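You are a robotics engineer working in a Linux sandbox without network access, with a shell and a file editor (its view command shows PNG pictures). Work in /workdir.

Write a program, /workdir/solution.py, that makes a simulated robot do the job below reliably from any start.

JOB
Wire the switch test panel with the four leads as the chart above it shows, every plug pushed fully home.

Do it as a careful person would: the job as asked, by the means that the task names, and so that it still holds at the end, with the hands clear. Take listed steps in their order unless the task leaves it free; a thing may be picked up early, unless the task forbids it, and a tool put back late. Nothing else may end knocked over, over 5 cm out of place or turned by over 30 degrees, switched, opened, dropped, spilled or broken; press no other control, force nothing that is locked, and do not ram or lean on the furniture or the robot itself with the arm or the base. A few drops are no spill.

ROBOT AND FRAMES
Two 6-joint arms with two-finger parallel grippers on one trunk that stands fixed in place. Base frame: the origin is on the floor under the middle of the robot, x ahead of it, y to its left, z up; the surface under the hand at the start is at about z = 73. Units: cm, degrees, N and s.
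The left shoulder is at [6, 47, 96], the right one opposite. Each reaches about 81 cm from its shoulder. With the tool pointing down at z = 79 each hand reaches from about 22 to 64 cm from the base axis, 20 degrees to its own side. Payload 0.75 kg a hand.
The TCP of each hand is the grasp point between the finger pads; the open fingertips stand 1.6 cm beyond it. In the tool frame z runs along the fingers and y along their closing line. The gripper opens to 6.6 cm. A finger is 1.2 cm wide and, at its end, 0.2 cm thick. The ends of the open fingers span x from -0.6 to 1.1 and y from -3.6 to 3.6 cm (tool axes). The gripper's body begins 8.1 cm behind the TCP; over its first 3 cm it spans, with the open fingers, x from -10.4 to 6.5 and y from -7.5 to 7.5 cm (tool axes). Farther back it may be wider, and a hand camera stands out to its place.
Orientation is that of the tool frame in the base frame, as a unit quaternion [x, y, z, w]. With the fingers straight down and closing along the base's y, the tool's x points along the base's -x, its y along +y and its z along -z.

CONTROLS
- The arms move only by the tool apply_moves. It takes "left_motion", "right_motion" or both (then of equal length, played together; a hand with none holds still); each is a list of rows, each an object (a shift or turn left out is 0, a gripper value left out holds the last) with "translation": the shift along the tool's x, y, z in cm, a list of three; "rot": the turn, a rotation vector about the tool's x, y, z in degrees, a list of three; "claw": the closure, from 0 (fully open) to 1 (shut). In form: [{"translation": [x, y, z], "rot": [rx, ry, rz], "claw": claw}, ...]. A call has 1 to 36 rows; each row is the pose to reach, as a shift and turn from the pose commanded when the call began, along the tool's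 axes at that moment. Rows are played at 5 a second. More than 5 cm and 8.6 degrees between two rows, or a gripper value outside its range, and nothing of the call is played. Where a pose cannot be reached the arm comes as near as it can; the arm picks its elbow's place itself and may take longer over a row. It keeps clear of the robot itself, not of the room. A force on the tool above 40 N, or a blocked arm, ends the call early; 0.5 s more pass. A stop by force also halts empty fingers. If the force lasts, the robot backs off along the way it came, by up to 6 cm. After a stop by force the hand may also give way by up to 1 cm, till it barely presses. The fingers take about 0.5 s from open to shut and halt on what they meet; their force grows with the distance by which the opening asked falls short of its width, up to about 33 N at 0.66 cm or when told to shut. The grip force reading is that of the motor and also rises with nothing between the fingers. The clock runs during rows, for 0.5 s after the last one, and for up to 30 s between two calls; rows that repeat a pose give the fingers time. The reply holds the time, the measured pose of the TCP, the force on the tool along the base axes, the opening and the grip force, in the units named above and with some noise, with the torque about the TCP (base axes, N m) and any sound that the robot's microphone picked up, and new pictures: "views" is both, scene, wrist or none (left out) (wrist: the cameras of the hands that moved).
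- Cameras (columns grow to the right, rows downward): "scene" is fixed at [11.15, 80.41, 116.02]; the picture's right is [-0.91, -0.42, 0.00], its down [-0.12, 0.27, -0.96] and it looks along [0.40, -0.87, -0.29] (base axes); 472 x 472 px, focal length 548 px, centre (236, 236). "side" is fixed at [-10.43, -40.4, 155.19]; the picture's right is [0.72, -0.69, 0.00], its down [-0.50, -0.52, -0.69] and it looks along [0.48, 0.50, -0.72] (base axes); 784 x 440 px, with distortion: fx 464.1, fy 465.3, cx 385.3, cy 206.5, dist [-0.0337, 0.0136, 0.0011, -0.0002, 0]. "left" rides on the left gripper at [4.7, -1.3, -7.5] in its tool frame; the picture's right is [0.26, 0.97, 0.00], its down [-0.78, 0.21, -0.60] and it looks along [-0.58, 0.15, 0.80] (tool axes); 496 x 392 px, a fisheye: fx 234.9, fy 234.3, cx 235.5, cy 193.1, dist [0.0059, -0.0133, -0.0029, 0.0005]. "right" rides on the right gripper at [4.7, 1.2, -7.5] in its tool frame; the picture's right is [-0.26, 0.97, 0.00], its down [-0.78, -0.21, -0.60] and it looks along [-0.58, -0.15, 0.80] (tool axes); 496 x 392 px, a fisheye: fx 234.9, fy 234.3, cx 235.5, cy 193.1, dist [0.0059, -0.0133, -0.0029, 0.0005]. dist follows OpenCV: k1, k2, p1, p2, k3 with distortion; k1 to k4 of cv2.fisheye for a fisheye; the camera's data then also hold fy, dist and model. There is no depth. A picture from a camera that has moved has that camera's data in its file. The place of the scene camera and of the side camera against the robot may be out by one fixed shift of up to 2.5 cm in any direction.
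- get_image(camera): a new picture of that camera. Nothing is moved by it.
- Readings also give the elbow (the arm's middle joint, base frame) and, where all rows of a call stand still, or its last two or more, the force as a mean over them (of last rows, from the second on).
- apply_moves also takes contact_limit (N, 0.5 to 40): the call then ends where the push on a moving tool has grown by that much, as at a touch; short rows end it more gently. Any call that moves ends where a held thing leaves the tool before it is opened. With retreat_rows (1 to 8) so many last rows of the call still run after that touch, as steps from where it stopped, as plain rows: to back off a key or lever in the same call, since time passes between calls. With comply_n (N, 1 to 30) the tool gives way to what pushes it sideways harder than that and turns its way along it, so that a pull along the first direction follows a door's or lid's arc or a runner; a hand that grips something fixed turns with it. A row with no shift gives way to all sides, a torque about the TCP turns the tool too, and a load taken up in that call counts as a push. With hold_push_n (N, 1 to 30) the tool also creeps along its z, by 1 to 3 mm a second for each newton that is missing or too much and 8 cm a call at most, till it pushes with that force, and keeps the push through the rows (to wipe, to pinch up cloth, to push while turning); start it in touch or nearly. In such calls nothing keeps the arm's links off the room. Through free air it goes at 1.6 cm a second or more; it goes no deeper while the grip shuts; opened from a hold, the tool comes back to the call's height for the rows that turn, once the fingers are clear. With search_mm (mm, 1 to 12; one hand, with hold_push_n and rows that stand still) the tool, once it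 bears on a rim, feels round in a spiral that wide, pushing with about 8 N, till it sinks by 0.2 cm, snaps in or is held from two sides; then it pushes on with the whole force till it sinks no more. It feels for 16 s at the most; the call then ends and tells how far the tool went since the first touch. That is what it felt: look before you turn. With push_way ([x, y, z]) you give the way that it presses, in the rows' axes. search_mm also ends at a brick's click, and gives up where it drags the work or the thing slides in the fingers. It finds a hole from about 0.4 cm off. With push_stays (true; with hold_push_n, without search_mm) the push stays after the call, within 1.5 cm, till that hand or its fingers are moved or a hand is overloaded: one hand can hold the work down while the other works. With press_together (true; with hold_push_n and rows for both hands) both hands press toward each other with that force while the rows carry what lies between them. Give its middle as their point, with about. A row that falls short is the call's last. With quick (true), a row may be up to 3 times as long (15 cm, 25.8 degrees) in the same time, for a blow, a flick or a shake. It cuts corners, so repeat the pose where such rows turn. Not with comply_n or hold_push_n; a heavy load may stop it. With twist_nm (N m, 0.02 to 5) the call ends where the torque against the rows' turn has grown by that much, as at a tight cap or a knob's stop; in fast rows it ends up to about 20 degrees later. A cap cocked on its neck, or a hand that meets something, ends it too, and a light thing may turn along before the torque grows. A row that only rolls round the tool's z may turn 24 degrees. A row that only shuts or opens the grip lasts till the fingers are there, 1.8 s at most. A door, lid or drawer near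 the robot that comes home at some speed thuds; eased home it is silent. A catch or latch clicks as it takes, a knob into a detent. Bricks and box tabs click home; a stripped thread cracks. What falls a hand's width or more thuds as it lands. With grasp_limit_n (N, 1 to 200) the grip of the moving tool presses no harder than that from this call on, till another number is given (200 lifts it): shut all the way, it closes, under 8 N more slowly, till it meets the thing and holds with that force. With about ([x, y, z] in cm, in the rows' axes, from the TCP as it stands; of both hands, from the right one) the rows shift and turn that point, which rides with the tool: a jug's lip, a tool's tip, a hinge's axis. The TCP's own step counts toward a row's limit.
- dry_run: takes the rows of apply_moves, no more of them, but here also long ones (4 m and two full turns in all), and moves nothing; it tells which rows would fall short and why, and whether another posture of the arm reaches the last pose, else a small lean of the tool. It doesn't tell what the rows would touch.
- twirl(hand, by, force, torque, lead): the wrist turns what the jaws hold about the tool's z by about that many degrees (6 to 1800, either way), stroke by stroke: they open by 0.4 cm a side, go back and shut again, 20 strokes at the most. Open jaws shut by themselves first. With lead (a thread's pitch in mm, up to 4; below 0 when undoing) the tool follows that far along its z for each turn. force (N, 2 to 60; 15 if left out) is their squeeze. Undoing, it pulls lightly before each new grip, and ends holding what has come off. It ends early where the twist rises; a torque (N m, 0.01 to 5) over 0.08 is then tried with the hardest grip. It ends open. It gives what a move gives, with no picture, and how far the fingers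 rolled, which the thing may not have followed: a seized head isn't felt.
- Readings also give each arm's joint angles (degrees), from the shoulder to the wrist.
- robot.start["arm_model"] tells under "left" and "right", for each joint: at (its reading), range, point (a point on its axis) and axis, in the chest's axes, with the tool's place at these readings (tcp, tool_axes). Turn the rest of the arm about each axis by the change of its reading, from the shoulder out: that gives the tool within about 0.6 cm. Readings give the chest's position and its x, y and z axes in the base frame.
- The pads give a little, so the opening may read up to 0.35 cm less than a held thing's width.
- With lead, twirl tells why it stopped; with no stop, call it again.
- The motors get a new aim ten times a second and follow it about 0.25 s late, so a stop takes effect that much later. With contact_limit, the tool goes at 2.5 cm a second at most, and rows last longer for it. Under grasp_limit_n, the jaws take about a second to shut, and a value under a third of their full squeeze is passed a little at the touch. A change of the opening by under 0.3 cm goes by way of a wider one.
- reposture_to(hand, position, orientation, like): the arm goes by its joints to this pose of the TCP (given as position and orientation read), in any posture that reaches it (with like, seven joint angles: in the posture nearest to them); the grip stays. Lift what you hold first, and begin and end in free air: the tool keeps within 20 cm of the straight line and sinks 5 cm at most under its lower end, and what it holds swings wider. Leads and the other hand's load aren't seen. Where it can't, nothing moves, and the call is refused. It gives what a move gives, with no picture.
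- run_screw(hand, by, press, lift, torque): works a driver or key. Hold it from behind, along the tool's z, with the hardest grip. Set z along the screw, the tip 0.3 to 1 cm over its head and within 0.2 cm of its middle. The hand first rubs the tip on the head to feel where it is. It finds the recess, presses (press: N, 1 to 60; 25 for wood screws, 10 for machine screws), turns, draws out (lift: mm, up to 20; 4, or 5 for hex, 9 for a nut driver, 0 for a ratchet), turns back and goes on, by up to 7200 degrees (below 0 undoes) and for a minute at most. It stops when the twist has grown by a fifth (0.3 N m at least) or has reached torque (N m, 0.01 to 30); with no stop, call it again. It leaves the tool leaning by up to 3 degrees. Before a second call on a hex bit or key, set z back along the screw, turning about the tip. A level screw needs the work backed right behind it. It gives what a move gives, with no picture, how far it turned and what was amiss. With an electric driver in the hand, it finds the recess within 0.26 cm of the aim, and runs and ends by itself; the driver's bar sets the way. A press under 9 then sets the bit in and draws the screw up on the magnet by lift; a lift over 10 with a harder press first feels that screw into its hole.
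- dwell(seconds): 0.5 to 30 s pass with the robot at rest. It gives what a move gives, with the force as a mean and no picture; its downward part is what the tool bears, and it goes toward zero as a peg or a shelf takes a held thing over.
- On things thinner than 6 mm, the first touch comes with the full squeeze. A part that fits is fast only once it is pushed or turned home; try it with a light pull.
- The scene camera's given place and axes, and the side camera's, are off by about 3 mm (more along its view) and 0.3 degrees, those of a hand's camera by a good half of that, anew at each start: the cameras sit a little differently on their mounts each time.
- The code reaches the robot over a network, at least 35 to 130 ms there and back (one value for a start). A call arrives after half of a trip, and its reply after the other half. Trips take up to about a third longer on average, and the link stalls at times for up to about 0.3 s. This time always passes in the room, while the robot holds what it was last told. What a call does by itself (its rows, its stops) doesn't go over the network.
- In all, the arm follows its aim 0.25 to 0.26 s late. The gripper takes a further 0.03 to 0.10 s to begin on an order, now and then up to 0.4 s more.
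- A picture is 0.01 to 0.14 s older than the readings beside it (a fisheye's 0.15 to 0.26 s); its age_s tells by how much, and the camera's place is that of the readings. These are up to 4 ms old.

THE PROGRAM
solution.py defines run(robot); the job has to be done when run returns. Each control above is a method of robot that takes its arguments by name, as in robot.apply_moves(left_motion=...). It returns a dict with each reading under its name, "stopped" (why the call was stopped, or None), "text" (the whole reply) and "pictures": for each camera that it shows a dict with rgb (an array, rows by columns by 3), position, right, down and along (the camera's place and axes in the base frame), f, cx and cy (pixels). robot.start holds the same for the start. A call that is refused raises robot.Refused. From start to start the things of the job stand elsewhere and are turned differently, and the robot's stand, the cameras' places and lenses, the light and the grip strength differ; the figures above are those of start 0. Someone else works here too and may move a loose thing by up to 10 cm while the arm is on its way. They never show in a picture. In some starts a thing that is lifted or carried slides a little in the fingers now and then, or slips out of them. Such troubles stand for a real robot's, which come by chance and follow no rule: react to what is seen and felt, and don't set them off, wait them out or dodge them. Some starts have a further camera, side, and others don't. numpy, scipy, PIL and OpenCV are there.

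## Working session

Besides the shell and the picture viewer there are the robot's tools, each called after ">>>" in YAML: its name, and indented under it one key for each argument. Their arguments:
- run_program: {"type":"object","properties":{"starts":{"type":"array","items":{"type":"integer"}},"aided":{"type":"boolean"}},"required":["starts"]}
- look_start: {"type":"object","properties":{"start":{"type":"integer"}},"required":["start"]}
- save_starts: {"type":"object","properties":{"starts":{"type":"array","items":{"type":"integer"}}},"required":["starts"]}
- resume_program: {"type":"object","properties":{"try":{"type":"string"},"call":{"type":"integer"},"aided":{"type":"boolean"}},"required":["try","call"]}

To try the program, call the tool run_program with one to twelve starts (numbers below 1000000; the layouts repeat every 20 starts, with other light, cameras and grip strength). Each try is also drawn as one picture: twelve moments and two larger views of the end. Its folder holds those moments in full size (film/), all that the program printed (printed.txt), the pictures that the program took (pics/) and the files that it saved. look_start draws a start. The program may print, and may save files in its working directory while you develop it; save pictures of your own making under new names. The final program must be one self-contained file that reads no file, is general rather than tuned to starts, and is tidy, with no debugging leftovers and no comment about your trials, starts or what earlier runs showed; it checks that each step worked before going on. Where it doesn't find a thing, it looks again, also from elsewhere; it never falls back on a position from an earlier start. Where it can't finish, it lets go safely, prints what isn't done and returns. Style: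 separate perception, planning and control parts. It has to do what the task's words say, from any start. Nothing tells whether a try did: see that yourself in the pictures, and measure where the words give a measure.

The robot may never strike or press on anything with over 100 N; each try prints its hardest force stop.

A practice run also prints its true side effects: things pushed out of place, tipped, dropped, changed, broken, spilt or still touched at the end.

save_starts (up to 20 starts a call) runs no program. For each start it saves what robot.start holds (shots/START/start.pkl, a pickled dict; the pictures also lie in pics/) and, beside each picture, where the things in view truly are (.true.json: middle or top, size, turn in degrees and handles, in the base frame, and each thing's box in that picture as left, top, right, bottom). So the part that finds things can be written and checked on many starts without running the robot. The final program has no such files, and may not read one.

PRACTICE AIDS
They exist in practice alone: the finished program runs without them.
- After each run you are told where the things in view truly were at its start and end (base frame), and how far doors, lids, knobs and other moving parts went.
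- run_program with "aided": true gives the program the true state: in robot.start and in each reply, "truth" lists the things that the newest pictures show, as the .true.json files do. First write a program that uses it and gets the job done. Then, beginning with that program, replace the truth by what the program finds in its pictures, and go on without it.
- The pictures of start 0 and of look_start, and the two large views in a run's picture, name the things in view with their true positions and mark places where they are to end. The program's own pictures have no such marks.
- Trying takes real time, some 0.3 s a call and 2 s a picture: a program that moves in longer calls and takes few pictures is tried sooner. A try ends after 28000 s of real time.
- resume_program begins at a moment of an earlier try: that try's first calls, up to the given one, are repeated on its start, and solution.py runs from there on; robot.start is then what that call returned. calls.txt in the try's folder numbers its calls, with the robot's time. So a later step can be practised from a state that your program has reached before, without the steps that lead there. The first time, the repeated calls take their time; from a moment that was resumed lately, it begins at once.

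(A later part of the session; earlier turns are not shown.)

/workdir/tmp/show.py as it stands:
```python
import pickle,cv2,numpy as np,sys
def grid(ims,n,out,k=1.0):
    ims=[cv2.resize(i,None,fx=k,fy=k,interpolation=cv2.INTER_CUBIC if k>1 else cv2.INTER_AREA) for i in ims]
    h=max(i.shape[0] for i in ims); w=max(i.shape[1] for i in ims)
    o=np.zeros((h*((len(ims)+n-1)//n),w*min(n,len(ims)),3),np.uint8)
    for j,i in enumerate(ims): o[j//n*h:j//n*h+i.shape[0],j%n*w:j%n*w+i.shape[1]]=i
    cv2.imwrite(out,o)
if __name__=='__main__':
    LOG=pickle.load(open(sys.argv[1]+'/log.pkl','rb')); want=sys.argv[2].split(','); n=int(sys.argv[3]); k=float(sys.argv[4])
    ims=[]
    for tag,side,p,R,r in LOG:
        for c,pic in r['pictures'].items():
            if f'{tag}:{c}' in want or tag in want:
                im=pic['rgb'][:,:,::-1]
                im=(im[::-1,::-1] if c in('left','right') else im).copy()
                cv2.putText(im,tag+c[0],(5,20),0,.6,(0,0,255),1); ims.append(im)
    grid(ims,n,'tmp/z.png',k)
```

```bash
cd /workdir && cat src/32_moves.py
```

```text
# ======================================================================================
# Planning: what a springy lead does when one of its plugs is moved
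# ======================================================================================

LEAD_SPAN = 27.0
BENCH_SIDES = (-35.0, 46.0)
SPLINE = np.array([((1 - t) ** 3, 3 * t * (1 - t) ** 2, 3 * t ** 2 * (1 - t), t ** 3) for t in np.linspace(0.0, 1.0, 16)])


def easy_splay(span):
    """How far each plug of a relaxed lead points away from the line between the two."""
    return np.interp(span, [0.0, 6.7, 13.7, 20.0, 25.0, 28.0, 33.0], [130.0, 113.0, 90.0, 68.0, 47.0, 33.0, 0.0])


@dataclass
class Lay:
    """A lead as the middles and yaws of its two plugs.  Each of these may be an array, for many lays at once."""
    middle: np.ndarray
    yaw: np.ndarray
    mate_middle: np.ndarray
    mate_yaw: np.ndarray

    @staticmethod
    def between(plug, mate):
        return Lay(plug.out([PLUG_MIDDLE]), yaw_of([plug.R[:, 0]]), mate.out([PLUG_MIDDLE]), yaw_of([mate.R[:, 0]]))

    def reversed(self):
        return Lay(self.mate_middle, self.mate_yaw, self.middle, self.yaw)

    def chord(self):
        return (self.middle - self.mate_middle) * [1.0, 1.0, 0.0] + 1e-9

    def span(self):
        return np.linalg.norm(self.chord(), axis=-1)

    def splays(self):
        """How far the plug and its mate point away from the line through both."""
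        bearing = yaw_of(self.chord())
        return wrap(self.yaw - bearing), wrap(self.mate_yaw - bearing - 180.0)

    def strain(self):
        """By how many degrees the plug is turned from where the cable would have it."""
        return np.abs(np.abs(self.splays()[0]) - easy_splay(self.span()))

    def moved(self, middle, yaw, anchored):
        """The lay once the plug is at another place.  A loose mate turns after it, and is dragged if need be."""
        (middle, mate_middle), (yaw, mate_yaw) = np.broadcast_arrays(middle, self.mate_middle), np.broadcast_arrays(yaw, self.mate_yaw)
        lay = Lay(middle, yaw, mate_middle, mate_yaw)
        if not anchored:
            facing = yaw_of(lay.chord()) + np.where(lay.splays()[0] < 0.0, -1.0, 1.0) * (180.0 - easy_splay(lay.span()))
            lay.mate_yaw = wrap(facing + np.clip(wrap(lay.mate_yaw - facing), -20.0, 20.0))
            lay.mate_middle = lay.mate_middle + unit(lay.chord()) * np.maximum(lay.span() - LEAD_SPAN, 0.0)[:, None]
        return lay

    def twists(self, after):
        """Whether the cable gets a twist on the way to the lay `after`, as when the plugs change sides."""
        turned = wrap(after.yaw - self.yaw) - wrap(after.mate_yaw - self.mate_yaw)
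        return np.abs(np.subtract(*after.splays()) - np.subtract(*self.splays()) - turned) > 180.0

    def cable(self):
        """Points on the mat along the lead: a spline that leaves each plug by its tail."""
        reach = np.interp(self.span(), [0.0, LEAD_SPAN], [26.0, 16.0])[:, None]
        corners = [self.middle, self.middle - reach * heading(self.yaw), self.mate_middle - reach * heading(self.mate_yaw), self.mate_middle]
        return (SPLINE @ np.stack(corners, axis=-2))[..., :2]


def gaps_to(points, others):
    """The distance on the mat from each of the points to the nearest of the others."""
    return cKDTree(others[:, :2]).query(points[..., :2])[0]


class Scene:
    """What is known of the leads: their sockets, which of these are filled, and where the loose plugs lie.

    A socket is `served` once a plug was brought to it, `doubtful` if that didn't snap in, and `jostled` if leads
    were moved since it was pushed.  `proud` gives the gaps of the plugs that need another push at once.
    """

    def __init__(self):
        self.wiring, self.views = {}, []
        self.loose = {colour: [] for colour in COLOURS}
        self.served, self.filled, self.doubtful, self.jostled = set(), set(), set(), set()
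        self.proud = {}

    def free_sockets(self, colour):
        return [socket for socket in self.wiring[colour] if socket not in self.filled]

    def anchor(self, colour):
        """Where the lead leaves the panel, if one end of it is plugged in."""
        return next((SOCKETS[socket] + CABLE_ROOT for socket in self.wiring[colour] if socket in self.filled), None)

    def ends(self, colour, without=None):
        """The poses of a lead's plugs, as far as they are known."""
        return ([Pose(SOCKETS[socket]) for socket in self.wiring[colour] if socket in self.filled]
                + [plug.pose for plug in self.loose[colour] if plug is not without])

    def cables(self, colours):
        """Points on the mat along the leads of these colours."""
        points = [np.zeros((0, 2))]
        for ends in map(self.ends, colours):
            points += [Lay.between(*ends).cable()[0]] if len(ends) == 2 else [end.out([PLUG_MIDDLE])[:, :2] for end in ends]
        return np.vstack(points)

    def balls(self, without=None):
        """The plugs as obstacles; those in sockets with the stiff first stretch of their cables."""
        stub = np.vstack([PLUG_BALLS[1:], [(-5.0, 0.0, 0.0, 0.3), (-6.0, 0.0, -0.2, 0.2)]])
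        balls = [placed_balls(Pose(SOCKETS[socket]), stub) for socket in self.filled]
        balls += [placed_balls(plug.pose, PLUG_BALLS) for plugs in self.loose.values() for plug in plugs if plug is not without]
        return np.vstack([np.zeros((0, 4))] + balls)

    def in_loop(self, colour, points, margin=2.2):
        """Whether the lead of that colour, plugged in at both ends, hangs over or round points of the mat."""
        sides = SOCKET_Y[self.wiring[colour]]
        radius = np.ptp(sides) / 2.0
        bend = radius * np.pi / 2.0 - 20.3
        margin = margin + 2.5 * ramp(points[..., 0], -10.0, -7.0)
        return np.hypot(np.minimum(points[..., 0] - bend, 0.0), points[..., 1] - sides.mean()) < radius + margin


# ======================================================================================
# Planning: which plug goes where, and how it is held
# ======================================================================================

# Grips as (yaw of the hand against the plug, tilt, cost).  A plug is pushed home only from behind.
PUSHING_GRIPS = [(0.0, 40.0, 0.0), (0.0, 33.0, 0.3), (0.0, 46.0, 1.0)]
CARRYING_GRIPS = PUSHING_GRIPS + [(0.0, 18.0, 0.6), (0.0, 0.0, 0.8), (180.0, 0.0, 1.5), (180.0, 20.0, 1.5), (180.0, 40.0, 1.5)]
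CABLE_GRIPS = [(0.0, 30.0, 3.0), (0.0, 5.0, 3.0), (180.0, 20.0, 3.5)]
OPENINGS = (3.2, 2.5, 1.9)
HOLDING, RELEASING = 1.3, 2.6
TWIST_COST = 5.0
ROLLS = (0.0, 15.0, -15.0, 28.0, -28.0, 40.0, -40.0)
SPOTS = np.array([(x, y, PLUG_HALF, yaw) for yaw in np.arange(-140.0, 141.0, 20.0)
                  for x in np.arange(-26.5, -8.0, 1.5) for y in np.arange(-30.0, 41.0, 2.0)])
SPOT_MIDDLES, SPOT_YAWS = SPOTS[:, :3], SPOTS[:, 3]
FOOTPRINT = np.array([(x, y, 0.0) for x in np.arange(-2.4, 3.1, 0.9) for y in np.arange(-2.0, 2.1, 0.4)])
FINGER_SWEEP = np.array(list(itertools.product(np.arange(-0.4, 1.3, 0.4), np.linspace(-0.5, 0.5, 11), np.arange(-4.0, 1.5, 0.35))))


def grip_pose(yaw, tilt):
    """The tool in a lying plug's frame: the fingertips just off the mat, the pads on the body's middle."""
    c, s = np.cos(np.radians(tilt)), np.sin(np.radians(tilt))
    height = 0.2 + 1.6 * c + 0.85 * s
    ahead = (height - 0.275 * s - 0.8) * s / c - 0.275 * c
    return Pose([-1.68, 0.0, height - PLUG_HALF] - ahead * heading(yaw), tool_axes(yaw, tilt))


def at_socket(socket, roll, depth, rise=0.0, aside=0.0):
    """A plug on a socket's axis with its front at `depth`, or off the axis toward its own top or left."""
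    return Pose(SOCKETS[socket], turn("x", roll)) @ Pose([depth, aside, rise])


def entry_poses(socket, roll):
    """The plug as it comes up to a socket, as it sits in it, and where the open hand leaves to."""
    return at_socket(socket, roll, -4.5, 2.0), at_socket(socket, roll, 0.0), at_socket(socket, roll, -3.5, 5.5)


def strain_of(model, q):
    """The cost of a posture near the end of a joint's range."""
    return 15.0 / max(model.slack(q), 1.0)


def socket_entries(router, hold, socket):
    """The ways in which an arm can push a plug home, the best first: (cost, roll, posture before the socket)."""
    found = []
    for roll in ROLLS:
        before, home, after = (pose @ hold.inverse() for pose in entry_poses(socket, roll))
        for q in router.postures(home):
            room, height = router.clearance([q])
            if room[0] > 0.1 and height[0] > 2.0:
                ways = [router.close_way(q, pose, margin=0.1) for pose in (before, after)]
                if all(way is not None and np.abs(way[-1] - q).max() < 45.0 for way in ways):
                    awkward = ramp(abs(q[4]), 22.0, 8.0) + 2.0 * ramp(room[0], 0.4, 0.1)
                    found.append((abs(roll) / 25.0 + strain_of(router.model, q) + awkward, roll, ways[0][-1]))
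    return sorted(found, key=lambda entry: entry[0])


def at_spots(points):
    """Points given about a plug's middle, for a plug at each of the spots."""
    return SPOT_MIDDLES[:, None] + np.einsum("nij,kj->nki", turn("z", SPOT_YAWS), points)


def apart(plug):
    """How far each spot is from a plug's pose, ten degrees counting as a cm."""
    return np.linalg.norm(SPOT_MIDDLES - plug.out(PLUG_MIDDLE), axis=1) + np.abs(wrap(SPOT_YAWS - yaw_of(plug.R[:, 0]))) / 10.0


def hemmed_in(middles, yaws):
    """How far plugs lie too near the panel for a hand, which is the wider the more they are turned (0 to 1)."""
    return ramp(middles[..., 0] + 9.0 * np.abs(np.sin(np.radians(yaws))), -5.0, -1.0)


@dataclass
class Grip:
    """How a hand takes a plug.  It is `fouled` if another lead would come between the fingers with it."""
    side: str
    tool: Pose
    by_cable: bool
    rise: np.ndarray
    opening: float
    hover: np.ndarray
    fouled: bool
    cost: float

    def on(self, plug):
        return (flat if self.by_cable else resting)(plug.pose) @ self.tool


@dataclass
class Move:
    """A plug is taken with a grip and goes either into a socket or to a spot on the mat."""
    colour: str
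    plug: Sighting
    grip: Grip
    cost: float
    socket: int = None
    spot: Pose = None
    worked: bool = False


class Reach:
    """What the arms can do with a plug in a scene.  `models` are their kinematics."""

    def __init__(self, models, scene):
        self.models, self.scene = models, scene
        self.plan = plan_maps(scene.views)
        self.usual_entries = {}

    def router(self, side, plug, opening, hold=None, anchor=None):
        return Router(self.models[side], self.scene.balls(plug), opening, hold, anchor)

    def fouled(self, colour, tool, opening):
        points = tool.out(FINGER_SWEEP * [1.0, opening + 0.2, 1.0])
        others = [other for other in COLOURS if other != colour]
        return (strand(self.scene.views, others, points[points[:, 2] > 0.3]) > 0.45).sum() > 2

    def grips_at(self, colour, plug, tool, cost, by_cable=False):
        """The ways in which the arms can come down on a plug with the tool at a pose in its frame."""
        pose = (flat if by_cable else resting)(plug.pose) @ tool
        rises = [8.0 * UP + back * pose.R[:, 2] * [1.0, 1.0, 0.0] for back in (-4.5, 0.0)] + [np.array([-4.0, 0.0, 5.0])]
        found = []
        for side in SIDES:
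            routers = [self.router(side, plug, opening) for opening in OPENINGS]
            for q in routers[0].postures(pose):
                options = []
                for (narrow, router), rise in itertools.product(enumerate(routers), rises):
                    if all(option.fouled and option.opening > OPENINGS[narrow] for option in options) and router.clearance([q])[0][0] > 0.25:
                        way = router.close_way(q, pose.shifted(rise))
                        if way is not None and router.model.slack(way[-1]) > JOINT_MARGIN:
                            fouled = self.fouled(colour, pose, OPENINGS[narrow])
                            total = cost + 0.6 * narrow + 4.0 * fouled + strain_of(router.model, q)
                            options.append(Grip(side, tool, by_cable, rise, OPENINGS[narrow], way[-1], fouled, total))
                found += sorted(options, key=lambda grip: grip.cost)[:1]
        return found

    def grips(self, colour, plug, kinds):
        return [grip for yaw, tilt, cost in kinds for grip in self.grips_at(colour, plug, grip_pose(yaw, tilt), cost)]

    def cable_grips(self, colour, plug):
        """Grips on the cable, as near the plug as there is room."""
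        found = []
        for distance, pose in list(enumerate(trace_cable(self.plan[colour], plug.pose)))[::2]:
            stretch = flat(plug.pose).inverse() @ pose @ Pose([1.68, 0.0, -0.1])
            if sum(not grip.fouled for grip in found) < 4:
                found += [grip for yaw, tilt, cost in CABLE_GRIPS
                          for grip in self.grips_at(colour, plug, stretch @ grip_pose(yaw, tilt), cost + 0.2 * distance, True)]
        return found

    def entries_with(self, side, tool, socket):
        """The best few entries for a plug that is held as planned."""
        key = (side, socket, round(tool.R[2, 2], 3))
        if key not in self.usual_entries:
            self.usual_entries[key] = socket_entries(self.router(side, None, RELEASING), tool.inverse(), socket)[:4]
        return self.usual_entries[key]

    def effort(self, plug, middle, yaw, sockets):
        """The cost for one arm to take a plug from a place, turned a little either way, into one of the sockets."""
        least = 4.0
        for side, (_, tilt, cost) in itertools.product(SIDES, PUSHING_GRIPS):
            tool = grip_pose(0.0, tilt)
            cost += min((entry[0] for socket in sockets for entry in self.entries_with(side, tool, socket)), default=np.inf)
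            if cost < least:
                router = self.router(side, plug, OPENINGS[0])
                if all(router.can_stand(lying_plug(middle, yaw + swing) @ tool) for swing in (0.0, -15.0, 15.0)):
                    least = cost
        return least

    def can_carry(self, colour, plug, grip, goals):
        """Whether the held plug can go from above its place to one of the postures `goals`."""
        router = self.router(grip.side, plug, HOLDING, grip.tool.inverse(), self.scene.anchor(colour))
        return router.far_way(grip.hover, goals) is not None


class Planner(Reach):
    """Chooses the next move; `history` holds the moves made so far."""

    def __init__(self, models, scene, history):
        super().__init__(models, scene)
        self.history = history
        self.lately = list(itertools.takewhile(lambda move: move.socket is None or not move.worked, reversed(history)))
        self.finished = [colour for colour in COLOURS if not scene.free_sockets(colour)]

    def repeats(self, plug, grip):
        """The cost of trying again what has gone wrong before, or has left the plug where it was."""
        near = [move.grip for move in self.history[-8:] if np.linalg.norm(move.plug.middle - plug.middle) < 2.0]
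        return sum(2.0 if other.side == grip.side and np.allclose(other.tool.R, grip.tool.R, atol=0.05)
                   else 1.0 * (other.by_cable == grip.by_cable) for other in near)

    def lead_costs(self, colour, before, after, loops, ease, care):
        """The cost of what moving a plug does to its lead and to the others.

        The mate is to stay out of the `loops` of those leads.  A strain up to `ease` is free, and `care` weighs
        what of the cable comes to lie on other loose ones.
        """
        scene, others = self.scene, [lead for lead in COLOURS if lead != colour]
        costs = np.maximum(after.strain() - ease, 0.0) / ease + TWIST_COST * before.twists(after)
        if scene.anchor(colour) is None:
            pull = after.mate_middle - before.mate_middle
            drag = np.linalg.norm(pull, axis=1)
            track = before.mate_middle + np.linspace(0.25, 1.0, 4)[:, None, None] * pull
            costs += 0.15 * drag + 2.5 * ramp(drag, 0.5, 4.0) * ramp(gaps_to(track, scene.cables(others)), 4.0, 2.0).max(axis=0)
            costs += 3.0 * ramp(np.abs(after.mate_yaw), 70.0, 160.0) + 2.0 * hemmed_in(after.mate_middle, after.mate_yaw)
            for lead in loops:
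                caught = scene.in_loop(lead, track).any(axis=0)
                costs += caught * (1.5 + 4.0 * (lead in self.finished) * ramp(drag, 0.0, 2.0))
        else:
            costs[after.span() > LEAD_SPAN] = np.inf
        cable = after.cable()
        unfinished = scene.cables([lead for lead in others if lead not in self.finished])
        costs += care * np.minimum(ramp(gaps_to(cable, unfinished), 3.0, 1.5).sum(axis=1), 6.0)
        beyond = np.maximum(cable[..., 1] - BENCH_SIDES[1], BENCH_SIDES[0] - cable[..., 1])
        behind = DECK[0, 1, 0] - self.models["left"].base.into(np.insert(cable, 2, 0.0, axis=-1))[..., 0]
        return costs + 0.3 * np.maximum(np.maximum(beyond, behind), 0.0).max(axis=1)

    def first_end(self, colour, lay, socket):
        """The lay of a loose lead once its plug is in that socket, and the cost of this for the lead."""
        after = lay.moved(SOCKETS[[socket]] + PLUG_MIDDLE, 0.0, False)
        last = after.reversed().moved(SOCKETS[[sum(self.scene.wiring[colour]) - socket]] + PLUG_MIDDLE, 0.0, True)
        cost = self.lead_costs(colour, lay, after, self.finished, 45.0, 0.1) + 2.0 * ramp(after.span(), 10.0, 5.0)
        return after, cost + TWIST_COST * after.reversed().twists(last)

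    def first_end_cost(self, colour, plug, socket):
        """What it costs the other end of a loose lead if this plug goes into that socket."""
        mate = next((other for other in self.scene.loose[colour] if other is not plug), None)
        if mate is None:
            return 0.0
        after, cost = self.first_end(colour, Lay.between(plug.pose, mate.pose), socket)
        return cost[0] + 0.5 * self.effort(mate, after.mate_middle[0], after.mate_yaw[0], [sum(self.scene.wiring[colour]) - socket])

    def spot_costs_for_lead(self, colour, plug, loops, parked):
        """For each spot, the cost for the lead of laying this plug there, and some of that of the moves to come."""
        ends, anchored = self.scene.ends(colour, without=plug), self.scene.anchor(colour) is not None
        if not ends:
            return 0.0
        before = Lay.between(plug.pose, ends[0])
        after = before.moved(SPOT_MIDDLES, SPOT_YAWS, anchored)
        goal = SOCKET_Y[self.scene.free_sockets(colour)].mean()
        costs = self.lead_costs(colour, before, after, loops, 18.0, 1.0 if parked else 0.25)
        costs += (0.03 if parked else 0.12) * np.maximum(np.abs([after.middle[:, 1], after.mate_middle[:, 1]] - goal) - 6.0, 0.0).sum(axis=0)
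        if not anchored and not parked:
            costs += 0.5 * np.min([self.first_end(colour, lay, socket)[1] for lay in (after, after.reversed())
                                   for socket in self.scene.wiring[colour]], axis=0)
        return costs

    def plugging(self, colour):
        """The best move that takes a plug of the lead straight into a socket."""
        options = []
        for plug in self.scene.loose[colour]:
            grips = self.grips(colour, plug, PUSHING_GRIPS)
            for socket in self.scene.free_sockets(colour) if grips else []:
                lead = self.first_end_cost(colour, plug, socket)
                for grip in grips:
                    for entry, _, q in self.entries_with(grip.side, grip.tool, socket):
                        cost = lead + grip.cost + self.repeats(plug, grip) + entry + np.abs(q - grip.hover)[3:].sum() / 200.0
                        options.append((Move(colour, plug, grip, cost, socket), q))
        options.sort(key=lambda option: option[0].cost)
        return next((move for move, q in options[:20] if self.can_carry(colour, move.plug, move.grip, [q])), None)

    def spot_costs(self, colour, plug, out_of=None):
        """For each spot, how little it suits the plug, which is to make room for the loop of lead `out_of`."""
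        scene = self.scene
        loops = self.finished + [out_of] * (out_of is not None)
        clutter = np.max([self.plan[lead] for lead in COLOURS if lead != colour], axis=0)
        costs = 8.0 * on_plan(clutter, at_spots(FOOTPRINT)).mean(axis=1) + 2.0 * hemmed_in(SPOT_MIDDLES, SPOT_YAWS)
        costs += self.spot_costs_for_lead(colour, plug, loops, out_of is not None) + 0.006 * np.abs(SPOT_YAWS)
        costs += 0.02 * np.linalg.norm(SPOT_MIDDLES - plug.middle, axis=1)
        for lead in COLOURS:
            cost = np.inf if lead == out_of else 3.0 if lead in loops else 0.5 * (out_of is not None and lead != colour)
            costs[scene.in_loop(lead, SPOT_MIDDLES, 3.0)] += cost
        for tried in (move.spot for move in self.lately if move.colour == colour and move.spot is not None):
            costs += 2.0 * ramp(apart(tried), 10.0, 4.0)
        gaps = gaps_to(at_spots(PLUG_AXIS[::2] - PLUG_MIDDLE), scene.balls(plug)).min(axis=1)
        return np.where((gaps > 3.0) & (apart(plug.pose) > 4.0), costs + 1.5 * ramp(gaps, 5.5, 3.0), np.inf)

    def shifting(self, colour, plug, out_of=None):
        """The best move that lays a plug where it can be taken to a socket, and clear of lead `out_of`'s loop."""
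        grips = self.grips(colour, plug, CARRYING_GRIPS)
        if min((grip.cost + self.repeats(plug, grip) for grip in grips), default=np.inf) > 4.0:
            grips += self.cable_grips(colour, plug)
        grips = sorted(((grip.cost + self.repeats(plug, grip), grip) for grip in grips), key=lambda option: option[0])
        costs = self.spot_costs(colour, plug, out_of)
        # With a loose or fouled grip the plug is only drawn a little way.
        drawn = 0.3 * np.maximum(np.linalg.norm(SPOT_MIDDLES - plug.middle, axis=1) - 9.0, 0.0) + np.abs(wrap(SPOT_YAWS - plug.yaw)) / 60.0
        routers = {side: self.router(side, plug, RELEASING) for side in SIDES}
        best, tries = Move(colour, plug, None, np.inf), 0
        for index in np.argsort(costs)[:1200] if grips else []:
            if costs[index] + grips[0][0] >= best.cost or tries > 60:
                break
            spot, effort = lying_plug(SPOT_MIDDLES[index], SPOT_YAWS[index]), None
            for cost, grip in grips:
                cost += costs[index] + drawn[index] * (grip.by_cable or grip.fouled)
                router, tool = routers[grip.side], spot @ grip.tool
                postures = router.can_stand(tool) if cost + (effort or 0.0) < best.cost else []
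                if postures and effort is None:
                    effort = self.effort(plug, SPOT_MIDDLES[index], SPOT_YAWS[index], self.scene.free_sockets(colour))
                if postures and cost + effort < best.cost:
                    goals = [way[-1] for q in postures if (way := router.close_way(q, tool.shifted(5.0 * UP)))]
                    tries += 1
                    if goals and self.can_carry(colour, plug, grip, goals):
                        best = Move(colour, plug, grip, cost + effort, spot=spot)
        return best if best.grip is not None else None

    def blocks(self, colour, other, plug):
        """Whether a plug of the lead `other` lies under this lead's loop, or near it where only its cable can be taken."""
        if self.scene.in_loop(colour, plug.middle):
            return True
        near = self.scene.in_loop(colour, plug.middle, 8.0) and hemmed_in(plug.middle, plug.yaw) > 0.5
        return near and not self.grips(other, plug, CARRYING_GRIPS)

    def in_the_way(self, colour):
        """The other leads' plugs that block this lead, the easiest to clear first: (cost, colour, plug)."""
        found = [(1.0 + min(self.spot_costs(other, plug, colour).min(), 10.0), other, plug) for other in COLOURS if other != colour
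                 for plug in self.scene.loose[other] if self.blocks(colour, other, plug)]
        return sorted(found, key=lambda item: item[0])

    def next_move(self):
        """A lead that is begun is finished first.  Before a lead is plugged in, its loop's place is cleared."""
        scene = self.scene
        leads = [colour for colour in COLOURS if scene.loose[colour]]
        tries = {colour: sum(move.colour == colour for move in self.lately) for colour in leads}
        blockers = {colour: self.in_the_way(colour) if len(self.lately) < 7 else [] for colour in leads}
        leads.sort(key=lambda colour: (tries[colour] // 6, len(scene.free_sockets(colour)), sum(item[0] for item in blockers[colour])))
        for colour in leads:
            for _, other, plug in blockers[colour]:
                if tries[other] < 4 and (move := self.shifting(other, plug, out_of=colour)):
                    return move
            plugging = self.plugging(colour)
            if plugging is not None and plugging.cost < 5.5 + 1.0 * tries[colour]:
                return plugging
            shifts = filter(None, [self.shifting(colour, plug) for plug in scene.loose[colour]])
            if move := min(shifts, key=lambda shift: shift.cost, default=plugging):
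                return move
        return None
```

```bash
cd /workdir && cat tmp/br.sh; tmp/br.sh 018_start55 | cut -c1-220; cat src/11_model.py
```

```text
#!/bin/bash
# brief of runs
for r in "$@"; do echo "== $r"; grep -E "SCENE|MOVE|SETBACK|PUSH|PRESS|AGAIN|END|stopped|short|Trace|withdraw" /workdir/runs/$r/notes.txt | sed -E 's/SCENE t=[0-9]+ sim=[0-9]+ ([0-9]+) views \[[0-9, ]*\] (\{[^}]*\})?.*/V\1 \2/; s/MOVE t=[0-9]+ //; s/ q \[.*//; s/array//; s/  +/ /g; s/open 3.2//; s/np.float64//g' | awk '/\] V4 ?$/{next} /PUSH True/{printf " ok(%s)",$5; next} /PUSH False/{printf " no%s",$1; next} /\] V[0-9]/{printf " |%s %s %s %s",$2,$3,$4,$5; next} {printf "\n%s",substr($0,1,200)} END{print ""}'; done
== 018_start55
 |V6   
[8] red [ -5.33 -12.27] 22 right tilt 40  cost 6.7 -> (([-26.5, -14. ]), -100)
[24] black [-14.75 1.96] -8 left tilt 40  cost 7.4 -> (([-17.5, 0. ]), 0)
[39] black [-17.2 -0.16] -8 right tilt 40  cost 7.1 -> (([-14.5, -26. ]), -40)
[55] black [-15.66 2.59] 60 right tilt 40  cost 4.1 -> 6 ok(0.0)
[96] black [-14.07 -26.39] -58 right tilt 40  cost 1.5 -> 7 ok(0.0)
[133] red [-8.46 -4.03] 4 right tilt 40  cost 6.5 -> (([-23.5, 12. ]), 40)
[149] yellow [-18.87 19.65] -32 left tilt 40  cost 3.8 -> (([-8.5, -2. ]), -20) |V12   
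[176] yellow [-14.24 23.56] 59 left tilt 40  cost 3.3 -> 2 no[202] ok(0.0)
[232] yellow [-8.37 -1.34] -33 left tilt 40  cost 2.9 -> 4 ok(-15.0)
[267] red [-24.81 -14.35] -56 right tilt 40  cost 3.6 -> (([-19., 6.]), 40)
[282] red [-22.77 12.45] 44 left tilt 40  FOULED cost 6.0 -> 0 ok(0.0)
[319] red [-17.13 3.36] -49 left tilt 20  CABLE cost 6.6 -> (([-16., 12.]), -60)
[335] red [-15.71 11.62] -65 left tilt 40  FOULED cost 5.4 -> 1 ok(0.0)
[369] blue [-21.12 7.5 ] -91 left tilt 40  cost 3.1 -> (([-19., -4.]), 0)
[384] blue [-9.64 5.1 ] -71 left tilt 18  cost 2.4 -> (([-22., 4.]), 20)
[399] blue [-20.91 1.94] -63 left tilt 40 open 1.9 cost 4.5 -> (([-23.5, -8. ]), -40)
[414] blue [-21.07 13.56] -157 left tilt 40  cost 8.2 -> 5 ok(-28.0)
[449] blue [-16.35 0.37] 179 left tilt 3  CABLE cost 8.3 -> (([-20.5, 2. ]), -140)
[467] yellow [-2.9 7.86] 2 left tilt 46  FOULED cost 9.6 -> (([-11.5, 10. ]), 40) |V12   
[493] blue [-14.92 3.21] -163 left tilt -19 rev  CABLE cost 10.5 -> (([-19., 10.]), 60)
[501] ! ['stopped in row 23 (left hand): the force on the tool passed its limit at 40 N (the readings are from after the stop); the commanded pose is now the measured one']
[501] SETBACK the left arm didn't get there (stopped in row 23 (left hand): the force on the tool passed its limit at 40 N (the readings are from after the stop); the commanded pose is now the measure
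[503] ! ["left hand out of reach, approached as far as the arm can: row 6 (row 6: the arm can't take that pose from this posture; short by 0.3 cm and 2.0 degrees)"]
[503] short False [0. 0. 0. 0. 0. 0.]
[505] ! ['left hand out of reach, approached as far as the arm can: row 1 (row 1: joint 6 at its end (1 is at the shoulder); short by 1.4 cm and 3.0 degrees)']
[505] short False [ 0.03 0.04 -0.02 2.35 -0.01 -2.26]
[505] withdraw the left arm didn't get there (out of reach)
[512] blue [-13.03 9.02] -177 left tilt 18  cost 4.2 -> (([-22., -12.]), -80)
[519] ! ['heard: thud, thud', 'stopped in row 26 (left hand): the held thing left the tool; the commanded pose is now the measured one']
[519] SETBACK the blue plug slipped out of the fingers 
[526] blue [-13.02 -2.05] -93 left tilt 40  cost 3.7 -> (([-14.5, -12. ]), -40)
[544] yellow [-3.51 5.43] 8 left tilt 40  FOULED cost 5.7 -> 2 no[571] no[589] no[608] no[629] no[655] no[685]
[687] PRESS ('yellow', 2, 0.0, (0.4875954435903398))
[690] SETBACK the yellow plug slipped out of the fingers 
[691] withdraw the yellow plug slipped out of the fingers |V12   
[708] yellow [-1.92 9.46] 31 left tilt 28  CABLE cost 10.6 -> (([-8.5, 10. ]), 0)
[716] ! ['stopped in row 7 (left hand): the force on the tool passed its limit at 40 N (the readings are from after the stop); the commanded pose is now the measured one']
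[716] SETBACK the left arm didn't get there (stopped in row 7 (left hand): the force on the tool passed its limit at 40 N (the readings are from after the stop); the commanded pose is now the measured
[720] ! ['stopped in row 1 (left hand): the force on the tool passed its limit at 40 N (the readings are from after the stop); the commanded pose is now the measured one']
[727] yellow [-2.92 8.08] 2 left tilt 30  CABLE cost 9.3 -> (([-8.5, 2. ]), 0) |V12   
[752] blue [-18.15 -3.23] -98 left tilt 40  cost 2.2 -> 3 ok(0.0) |V12   
[797] MOVE none |V12   
[813] MOVE none |V12   
[829] MOVE none
[829] END t=3340
# ======================================================================================
# Shapes of the things.  Panel frame: origin at the middle of the face's foot, x into the
# panel, y to the left, z up from the bench.
# ======================================================================================

SOCKET_Y = np.array([25.0, 15.5, 10.0, 4.5, -4.5, -10.0, -15.5, -25.0])
SOCKET_Z = 5.0
SOCKETS = np.array([[0.0, y, SOCKET_Z] for y in SOCKET_Y])
CHART_DOTS = SOCKETS + [9.0, 0.0, 20.5]
DOTS = np.vstack([SOCKETS, CHART_DOTS])
DOT_RADIUS = 0.8
FRAME_SIDES = [(29.2, 20.8), (18.46, 1.52), (-1.54, -18.46), (-20.8, -29.2)]
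FRAME_FOOT, FRAME_HEAD = 0.86, 16.49
FACE_FOOT = np.array([(0.0, y, 0.22) for y in np.arange(-28.5, 29.0, 1.5)])
BENCH_Z = 73.0

# Two convex pieces of one finger in the tool frame, y counted outward from its pad.
FINGER = [np.array([(-0.3, 0, 1.6), (0.85, 0, 1.6), (0.85, 0.2, 1.6), (-0.3, 0.2, 1.6), (1.3, 0.3, -4.6),
                    (-1.2, 0.1, -4.6), (1.7, 2.7, -3.4), (-1.2, 2.7, -3.4)]),
          np.array([(1.3, 0.3, -4.6), (-1.2, 0.1, -4.6), (1.7, 2.9, -3.1), (1.7, 3.5, -4.0), (-1.2, 3.5, -4.0),
                    (1.6, 0.8, -8.0), (-1.2, 0.2, -8.0), (1.6, 3.3, -8.0), (-1.0, 3.3, -8.0)])]
# The outline of a fingertip as its hand's camera sees it: outer edge, the end, inner edge.
FINGERTIP = np.array([(1.19, 1.17, -0.4), (0.85, 0.06, 1.6), (-0.22, 0.06, 1.6), (-0.5, 0.07, -0.4)])


# Plug frame: origin at the middle of the body's front, x along the pin.
COLOURS = ("red", "yellow", "blue", "black")
PLUG_HALF, PLUG_LENGTH, PIN_LENGTH, NECK_LENGTH = 0.645, 3.2, 1.4, 1.0


def lathe(*sections):
    """Corners of a convex solid along x; each section is (x, half width, corner radius)."""
    angles = np.radians([quarter + within for quarter in (0, 90, 180, 270) for within in (1, 45, 89)])
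    around = np.column_stack([np.cos(angles), np.sin(angles)])
    return np.vstack([np.column_stack([np.full(len(angles), x), np.sign(around) * (half - radius) + radius * around])
                      for x, half, radius in sections])


PLUG_BODY = lathe((0.0, PLUG_HALF - 0.145, 0.225), (-0.145, PLUG_HALF, 0.37),
                  (0.145 - PLUG_LENGTH, PLUG_HALF, 0.37), (-PLUG_LENGTH, PLUG_HALF - 0.145, 0.225))
PLUG_NECK = lathe((-PLUG_LENGTH, 0.475, 0.475), (-PLUG_LENGTH - NECK_LENGTH, 0.275, 0.275))
PLUG_PIN = lathe((0.0, 0.22, 0.22), (PIN_LENGTH, 0.22, 0.22))
PLUG_TAIL = lathe((-PLUG_LENGTH - NECK_LENGTH + 0.15, 0.3, 0.3), (-PLUG_LENGTH - NECK_LENGTH - 1.5, 0.4, 0.4))
PLUG_MIDDLE = np.array([-PLUG_LENGTH / 2.0, 0.0, 0.0])
PIN_TIP = np.array([PIN_LENGTH, 0.0, 0.0])
CABLE_ROOT = np.array([-PLUG_LENGTH - NECK_LENGTH, 0.0, 0.0])


def frame_points():
    """Points on the outlines printed round the four fields of the face, and the lines' directions."""
    points, along = [], []
    for left, right in FRAME_SIDES:
        for y in (left, right):
            for z in np.arange(FRAME_FOOT + 0.9, FRAME_HEAD - 0.8, 1.0):
                points.append((0.0, y, z))
                along.append((0.0, 0.0, 1.0))
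        for z in (FRAME_FOOT, FRAME_HEAD):
            for y in np.arange(right + 1.0, left - 0.9, 1.25):
                points.append((0.0, y, z))
                along.append((0.0, 1.0, 0.0))
    return np.array(points), np.array(along)


FRAME_POINTS, FRAME_ALONG = frame_points()
```

```bash
cd /workdir && grep -E "SCENE|MOVE" runs/018_start55/notes.txt | cut -c1-330; cat tmp/sh.py; cat tmp/fc.py; cat tmp/th.py
```

```text
[8] SCENE t=83 sim=25 6 views []  red:(-5.3,-12.3,0.6,22|0.92) (-8.1,-6.0,0.6,24|0.92) yellow:(-15.1,25.3,0.6,-33|0.96) (-18.9,19.6,0.7,-32|0.92) blue:(-20.1,-10.1,0.7,-0|0.94) (-20.2,-16.9,0.9,0|0.93) black:(-13.9,8.7,0.6,-8|0.91) (-14.7,1.9,0.5,-9|0.91)
[8] MOVE t=87 red [ -5.33 -12.27] 22 right tilt 40  open 3.2   cost 6.7 -> (array([-26.5, -14. ]), -100)
[24] SCENE t=197 sim=84 4 views []  red:(-24.3,-15.3,0.9,-158|0.97) (-8.8,-3.6,0.7,-3|0.89) yellow:(-15.2,25.3,0.7,-33|0.96) (-18.9,19.6,0.7,-32|0.90) blue:(-20.0,-16.9,0.8,-20|0.85) (-19.0,-8.9,0.8,-22|0.73) black:(-13.8,8.7,0.6,-8|0.93) (-14.7,2.0,0.6,-8|0.91)
[24] MOVE t=205 black [-14.75   1.96] -8 left tilt 40  open 3.2   cost 7.4 -> (array([-17.5,   0. ]), 0)
[39] SCENE t=275 sim=128 4 views []  red:(-24.2,-15.3,0.8,-158|0.96) (-8.9,-3.6,0.7,-3|0.89) yellow:(-15.2,25.3,0.7,-33|0.96) (-18.9,19.7,0.7,-32|0.90) blue:(-20.0,-16.9,0.8,-20|0.85) (-19.0,-9.0,0.8,-22|0.73) black:(-13.8,8.6,0.6,-4|0.92) (-17.2,-0.2,0.6,-8|0.88)
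[39] MOVE t=283 black [-17.2   -0.16] -8 right tilt 40  open 3.2   cost 7.1 -> (array([-14.5, -26. ]), -40)
[55] SCENE t=368 sim=180 4 views []  red:(-24.3,-15.5,0.8,-161|0.91) (-8.8,-3.6,0.7,-4|0.89) yellow:(-15.2,25.3,0.7,-33|0.96) (-18.9,19.7,0.8,-32|0.90) blue:(-20.0,-17.0,0.8,-20|0.84) (-19.0,-8.8,0.7,-20|0.74) black:(-14.7,-25.3,0.7,-50|0.96) (-15.7,2.6,0.5,60|0.95)
[55] MOVE t=374 black [-15.66   2.59] 60 right tilt 40  open 3.2   cost 4.1 -> 6
[96] SCENE t=540 sim=251 4 views [6]  red:(-24.5,-15.6,1.0,-170|0.96) (-8.4,-4.0,0.9,4|0.89) yellow:(-15.2,25.3,0.7,-33|0.95) (-18.8,19.7,0.7,-33|0.89) blue:(-18.9,-8.8,0.8,-19|0.80) (-20.0,-16.9,0.7,-20|0.73) black:(-14.1,-26.4,0.7,-58|0.96)
[96] MOVE t=541 black [-14.07 -26.39] -58 right tilt 40  open 3.2   cost 1.5 -> 7
[133] SCENE t=672 sim=325 4 views [6, 7]  red:(-24.4,-15.6,0.8,-170|0.96) (-8.5,-4.0,0.9,4|0.88) yellow:(-15.2,25.3,0.7,-33|0.96) (-18.9,19.7,0.8,-32|0.91) blue:(-18.9,-8.8,0.8,-20|0.80) (-19.9,-16.9,0.8,-20|0.82)
[133] MOVE t=676 red [-8.46 -4.03] 4 right tilt 40  open 3.2   cost 6.5 -> (array([-23.5,  12. ]), 40)
[149] SCENE t=757 sim=370 4 views [6, 7]  red:(-24.8,-14.3,0.7,-57|0.97) (-23.5,12.4,0.6,72|0.93) yellow:(-15.2,25.3,0.7,-33|0.96) (-18.9,19.6,0.7,-32|0.90) blue:(-19.8,-16.8,0.8,-43|0.95) (-15.0,-7.2,0.7,-20|0.94)
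[149] MOVE t=761 yellow [-18.87  19.65] -32 left tilt 40  open 3.2   cost 3.8 -> (array([-8.5, -2. ]), -20)
[176] SCENE t=902 sim=450 12 views [6, 7]  red:(-24.9,-14.3,0.8,-56|0.97) (-22.5,11.4,0.7,65|0.54) yellow:(-14.2,23.6,0.7,59|0.98) (-8.4,-1.2,0.7,-34|0.95) blue:(-19.8,-16.8,0.9,-43|0.91) (-15.0,-7.2,0.8,-20|0.94)
[176] MOVE t=904 yellow [-14.24  23.56] 59 left tilt 40  open 3.2   cost 3.3 -> 2
[232] SCENE t=1054 sim=539 4 views [2, 6, 7]  red:(-24.8,-14.3,0.7,-56|0.97) (-22.6,11.5,0.7,67|0.94) yellow:(-8.4,-1.3,0.7,-33|0.86) blue:(-19.7,-16.9,0.8,-43|0.95) (-15.0,-7.3,0.7,-20|0.94)
[232] MOVE t=1054 yellow [-8.37 -1.34] -33 left tilt 40  open 3.2   cost 2.9 -> 4
[267] SCENE t=1148 sim=597 4 views [2, 4, 6, 7]  red:(-24.8,-14.4,0.7,-56|0.97) (-22.6,11.5,0.7,67|0.94) blue:(-19.7,-16.9,0.7,-43|0.96) (-15.1,-7.3,0.8,-20|0.94)
[267] MOVE t=1153 red [-24.81 -14.35] -56 right tilt 40  open 3.2   cost 3.6 -> (array([-19.,   6.]), 40)
[282] SCENE t=1246 sim=643 4 views [2, 4, 6, 7]  red:(-18.9,5.7,0.7,-15|0.94) (-22.8,12.4,0.6,44|0.93) blue:(-14.7,-6.9,0.7,-34|0.97) (-19.8,-15.6,0.8,-40|0.96)
[282] MOVE t=1250 red [-22.77  12.45] 44 left tilt 40  open 3.2 FOULED  cost 6.0 -> 0
[319] SCENE t=1397 sim=707 4 views [0, 2, 4, 6, 7]  red:(-17.1,3.4,0.5,-49|0.93) blue:(-22.9,-5.5,0.7,-68|0.95) (-16.9,-4.3,0.7,-71|0.94)
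[319] MOVE t=1400 red [-17.13   3.36] -49 left tilt 20  open 3.2  CABLE cost 6.6 -> (array([-16.,  12.]), -60)
[335] SCENE t=1478 sim=757 4 views [0, 2, 4, 6, 7]  red:(-15.7,11.6,0.7,-65|0.94) blue:(-22.2,4.7,0.7,-78|0.95) (-18.3,4.2,0.7,-95|0.95)
[335] MOVE t=1479 red [-15.71  11.62] -65 left tilt 40  open 3.2 FOULED  cost 5.4 -> 1
[369] SCENE t=1578 sim=816 4 views [0, 1, 2, 4, 6, 7]  blue:(-17.3,5.6,0.7,-113|0.95) (-21.1,7.5,0.7,-91|0.93)
[369] MOVE t=1585 blue [-21.12   7.5 ] -91 left tilt 40  open 3.2   cost 3.1 -> (array([-19.,  -4.]), 0)
[384] SCENE t=1656 sim=871 4 views [0, 1, 2, 4, 6, 7]  blue:(-18.7,-4.0,0.7,-51|0.96) (-9.6,5.1,0.7,-71|0.82)
[384] MOVE t=1666 blue [-9.64  5.1 ] -71 left tilt 18  open 3.2   cost 2.4 -> (array([-22.,   4.]), 20)
[399] SCENE t=1749 sim=920 4 views [0, 1, 2, 4, 6, 7]  blue:(-17.9,-0.0,0.7,-59|0.86) (-20.9,1.9,0.8,-63|0.74)
[399] MOVE t=1752 blue [-20.91   1.94] -63 left tilt 40  open 1.9   cost 4.5 -> (array([-23.5,  -8. ]), -40)
[414] SCENE t=1839 sim=968 4 views [0, 1, 2, 4, 6, 7]  blue:(-21.1,13.6,0.7,-157|0.94) (-22.6,-6.2,0.8,-70|0.94)
[414] MOVE t=1840 blue [-21.07  13.56] -157 left tilt 40  open 3.2   cost 8.2 -> 5
[449] SCENE t=1970 sim=1041 4 views [0, 1, 2, 4, 5, 6, 7]  blue:(-16.4,0.4,0.8,179|0.95)
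[449] MOVE t=1972 blue [-16.35   0.37] 179 left tilt 3  open 3.2  CABLE cost 8.3 -> (array([-20.5,   2. ]), -140)
[467] SCENE t=2055 sim=1090 4 views [0, 1, 4, 5, 6, 7]  yellow:(-2.9,7.9,0.7,2|0.76) blue:(-19.4,4.3,0.8,161|0.93)
[467] MOVE t=2057 yellow [-2.9   7.86] 2 left tilt 46  open 3.2 FOULED  cost 9.6 -> (array([-11.5,  10. ]), 40)
[493] SCENE t=2187 sim=1165 12 views [0, 1, 4, 5, 6, 7]  yellow:(-10.2,9.0,2.0,38|0.74) blue:(-14.9,3.2,0.7,-163|0.65)
[493] MOVE t=2193 blue [-14.92   3.21] -163 left tilt -19 rev open 3.2  CABLE cost 10.5 -> (array([-19.,  10.]), 60)
[512] SCENE t=2309 sim=1234 4 views [0, 1, 4, 5, 6, 7]  yellow:(-3.6,5.5,0.7,8|0.80) blue:(-13.0,9.0,1.1,-177|0.84)
[512] MOVE t=2311 blue [-13.03   9.02] -177 left tilt 18  open 3.2   cost 4.2 -> (array([-22., -12.]), -80)
[526] SCENE t=2370 sim=1282 4 views [0, 1, 4, 5, 6, 7]  yellow:(-3.4,5.5,0.7,10|0.69) blue:(-13.0,-2.1,0.7,-93|0.90)
[526] MOVE t=2372 blue [-13.02  -2.05] -93 left tilt 40  open 3.2   cost 3.7 -> (array([-14.5, -12. ]), -40)
[544] SCENE t=2457 sim=1338 4 views [0, 1, 4, 5, 6, 7]  yellow:(-3.5,5.4,0.7,8|0.69) blue:(-15.2,-7.2,0.8,-113|0.96)
[544] MOVE t=2458 yellow [-3.51  5.43] 8 left tilt 40  open 3.2 FOULED  cost 5.7 -> 2
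[708] SCENE t=2916 sim=1569 12 views [0, 1, 4, 5, 6, 7]  yellow:(-1.9,9.5,1.8,31|0.60) blue:(-20.0,4.2,0.7,-129|0.93)
[708] MOVE t=2919 yellow [-1.92  9.46] 31 left tilt 28  open 3.2  CABLE cost 10.6 -> (array([-8.5, 10. ]), 0)
[727] SCENE t=2985 sim=1614 4 views [0, 1, 4, 5, 6, 7]  yellow:(-2.9,8.1,1.2,2|0.83) blue:(-19.9,4.3,0.6,-128|0.97)
[727] MOVE t=2986 yellow [-2.92  8.08] 2 left tilt 30  open 3.2  CABLE cost 9.3 -> (array([-8.5,  2. ]), 0)
[752] SCENE t=3091 sim=1682 12 views [0, 1, 4, 5, 6, 7]  blue:(-18.2,-3.2,0.8,-98|0.96)
[752] MOVE t=3091 blue [-18.15  -3.23] -98 left tilt 40  open 3.2   cost 2.2 -> 3
[797] SCENE t=3230 sim=1775 12 views [0, 1, 3, 4, 5, 6, 7]  yellow:(-1.3,4.4,0.8,112|0.41)
[797] MOVE none
[813] SCENE t=3284 sim=1824 12 views [0, 1, 3, 4, 5, 6, 7]  yellow:(-1.3,4.4,0.8,111|0.42)
[813] MOVE none
[829] SCENE t=3340 sim=1876 12 views [0, 1, 3, 4, 5, 6, 7]  yellow:(-1.4,4.3,0.8,114|0.41)
[829] MOVE none
import pickle,sys
from lib import *
from show import grid
def logof(run): return pickle.load(open(f'/workdir/runs/{run}/log.pkl','rb'))
def view(e):
    v=View(e['pic']); mask_own_hand(v,Pose(*e['mount']),e['w']); v.pose=Pose(*e['pose']); mask_balls(v,e['partner']+[0,0,0,.8]); v.maps=colour_maps(v,e['mat']); return v
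if __name__=='__main__':
    L=logof(sys.argv[1]); ims=[]
    for n in map(int,sys.argv[2].split(',')):
        e=[e for e in L if e['n']<=n and 'pic' in e][-1]; im=e['pic']['rgb'][::-1,::-1,::-1].copy(); cv2.putText(im,'%d %s'%(e['n'],e['tag']),(5,20),0,.6,(0,0,255),1); ims.append(im)
    grid(ims,int(sys.argv[3]),'/workdir/tmp/z.png',float(sys.argv[4]))
import sys
from sh import *
L=logof(sys.argv[1]); a,b=map(int,sys.argv[2:4])
np.set_printoptions(precision=2,suppress=True,linewidth=200)
for e in L:
    if a<=e['n']<=b: print(e['n'],e['tag'],e['side'],'F',np.array(e['F']),'w',e['w'],'tool',e['tool'][0],'cmd-tool',e['cmd'][0]-e['tool'][0])
import sys,pickle,numpy as np
np.set_printoptions(precision=2,suppress=True,linewidth=200)
run=sys.argv[1]; L=pickle.load(open(f'/workdir/runs/{run}/log.pkl','rb'))
# history of seated plugs' truth
last={}
for e in L:
    for t in e.get('truth') or []:
        if t['name'].endswith(' plug') and t['centre'][2]>77.5 and t['centre'][2]<78.4 and e['tag']=='survey':
            c=np.array(t['centre']); key=(t['name'],round(c[1]/2))
            v=np.r_[c,t['yaw'],t['tilt']]
            if key not in last or np.abs(last[key]-v)[:3].max()>0.04:
                print(e['n'],t['name'],v); last[key]=v
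```

```bash
cd /workdir && sed -n '/AGAIN/,$p' runs/018_start66/notes.txt | cut -c1-420
```

```text
[499] AGAIN ('red', 0, 0.0)
[500]   PRESS ('red', 0, 0.0, 0.0)
[523]    pushed 1.30/.00/-.03 1.36/-.01/-.09 1.36/-.01/-.10 1.38/-.02/-.11 1.38/-.02/-.12 1.39/-.02/-.12 1.39/-.01/-.12 1.44/-.02/-.07 1.48/-.02/-.06 1.58/-.02/-.00 1.61/-.01/.02 1.70/.00/.07 1.74/.00/.07 1.85/-.01/.11 2.01/-.00/.16 2.08/-.01/.14 2.24/-.00/.11 2.30/.00/.11 2.27/.02/.12
[523]   PUSH False roll -1.0 q [ 32.  27. 119. -91.  20. 123.]
[525] AGAIN ('red', 1, 0.0)
[526]   PRESS ('red', 1, 0.0, 0.0)
[542]    ! ['stopped in row 1 (left hand): the force on the tool passed its limit at 40 N (the readings are from after the stop); the commanded pose is now the measured one']
[543]    pushed 1.53/.00/-.01 1.54/.01/-.01 1.54/.00/-.06 1.57/-.01/-.06 1.57/-.00/-.07 1.58/-.01/-.06 1.59/-.01/-.07 1.59/-.01/-.07 1.60/-.00/-.07 1.62/-.01/-.05 1.63/-.01/-.04 1.66/-.00/-.03 1.65/.01/-.03 1.64/.02/-.04
[543]   PUSH False roll 0.0 q [ 44.  34. 105. -68.  29. 110.]
[545] AGAIN ('yellow', 2, 0.0)
[546]   PRESS ('yellow', 2, 0.0, 0.0)
[566]    ! ['stopped in row 1 (left hand): the force on the tool passed its limit at 40 N (the readings are from after the stop); the commanded pose is now the measured one']
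[567]    pushed 1.48/.03/-.02 1.48/.03/-.02 1.49/.04/-.04 1.49/.03/-.04 1.50/.04/-.03 1.50/.05/-.03 1.54/.08/-.03 1.54/.06/-.04 1.54/.07/-.04 1.57/.10/-.03 1.58/.08/-.03 1.58/.08/-.03 1.59/.07/-.03 1.55/.08/-.02 1.52/.08/-.01
[567]   PUSH False roll -0.0 q [ 50.  40.  93. -58.  36. 102.]
[569] AGAIN ('blue', 3, 0.0)
[570]   PRESS ('blue', 3, 0.0, 0.0)
[585]    ! ['stopped in row 1 (left hand): the force on the tool passed its limit at 40 N (the readings are from after the stop); the commanded pose is now the measured one']
[586]    pushed 1.48/.01/.02 1.48/.01/-.01 1.48/.01/-.04 1.49/.01/-.06 1.50/.01/-.06 1.50/.01/-.07 1.52/.01/-.06 1.55/-.01/-.06 1.56/-.02/-.06 1.58/.01/-.04 1.60/.00/-.02 1.62/.05/-.01 1.62/.03/.01 1.60/.03/.01
[586]   PUSH False roll -0.0 q [ 53.  46.  81. -50.  41.  95.]
[589] AGAIN ('yellow', 4, 0.0)
[590]   PRESS ('yellow', 4, 0.0, 0.0)
[614]    pushed 1.51/.03/-.05 1.51/.03/-.05 1.52/.02/-.06 1.53/.02/-.06 1.53/.00/-.04 1.54/-.02/-.04 1.55/-.02/-.04 1.56/-.00/-.04 1.52/-.02/-.03 1.53/-.01/-.03 1.53/-.01/-.03 1.54/-.03/-.03 1.54/-.02/-.02 1.54/-.02/-.02 1.54/-.03/-.02 1.54/-.03/-.02 1.54/-.03/-.02 1.34/-.05/-.13
[614]   PUSH False roll -0.0 q [ 57.  52.  69. -46.  46.  87.]
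[616] AGAIN ('blue', 5, 0.0)
[617]   PRESS ('blue', 5, 0.0, 0.0)
[640]    pushed .82/-.06/-.13 .82/-.07/-.13 .82/-.07/-.13 .83/-.06/-.13 .84/-.07/-.13 .84/-.07/-.13 .85/-.06/-.11 .85/-.05/-.09 .85/-.04/-.07 .86/-.03/-.06 .87/-.02/-.05 .87/-.01/-.04 .87/-.01/-.04 .90/-.04/-.02 .90/-.04/-.01 .90/-.04/-.01 .81/-.10/.04
[640]   PUSH False roll -0.0 q [ 53.  44.  85. -50.  39.  93.]
[642] AGAIN ('black', 7, 0.0)
[643]   PRESS ('black', 7, 0.0, 0.0)
[666]    pushed 1.10/.03/-.09 1.11/.03/-.10 1.13/.04/-.09 1.13/.04/-.09 1.12/.04/-.10 1.13/.05/-.10 1.13/.06/-.09 1.14/.04/-.10 1.15/.04/-.09 1.16/.04/-.10 1.20/.01/-.08 1.22/.02/-.08 1.23/.02/-.07 1.24/.02/-.07 1.25/.02/-.06 1.27/.03/-.07 1.21/.03/-.08
[666]   PUSH False roll 0.0 q [ 39.  29. 115. -80.  23. 114.]
[674] SCENE t=2290 sim=1285 4 views [0, 1, 2, 3, 4, 5, 6, 7]  
[674] MOVE none
[674] END t=2290
```

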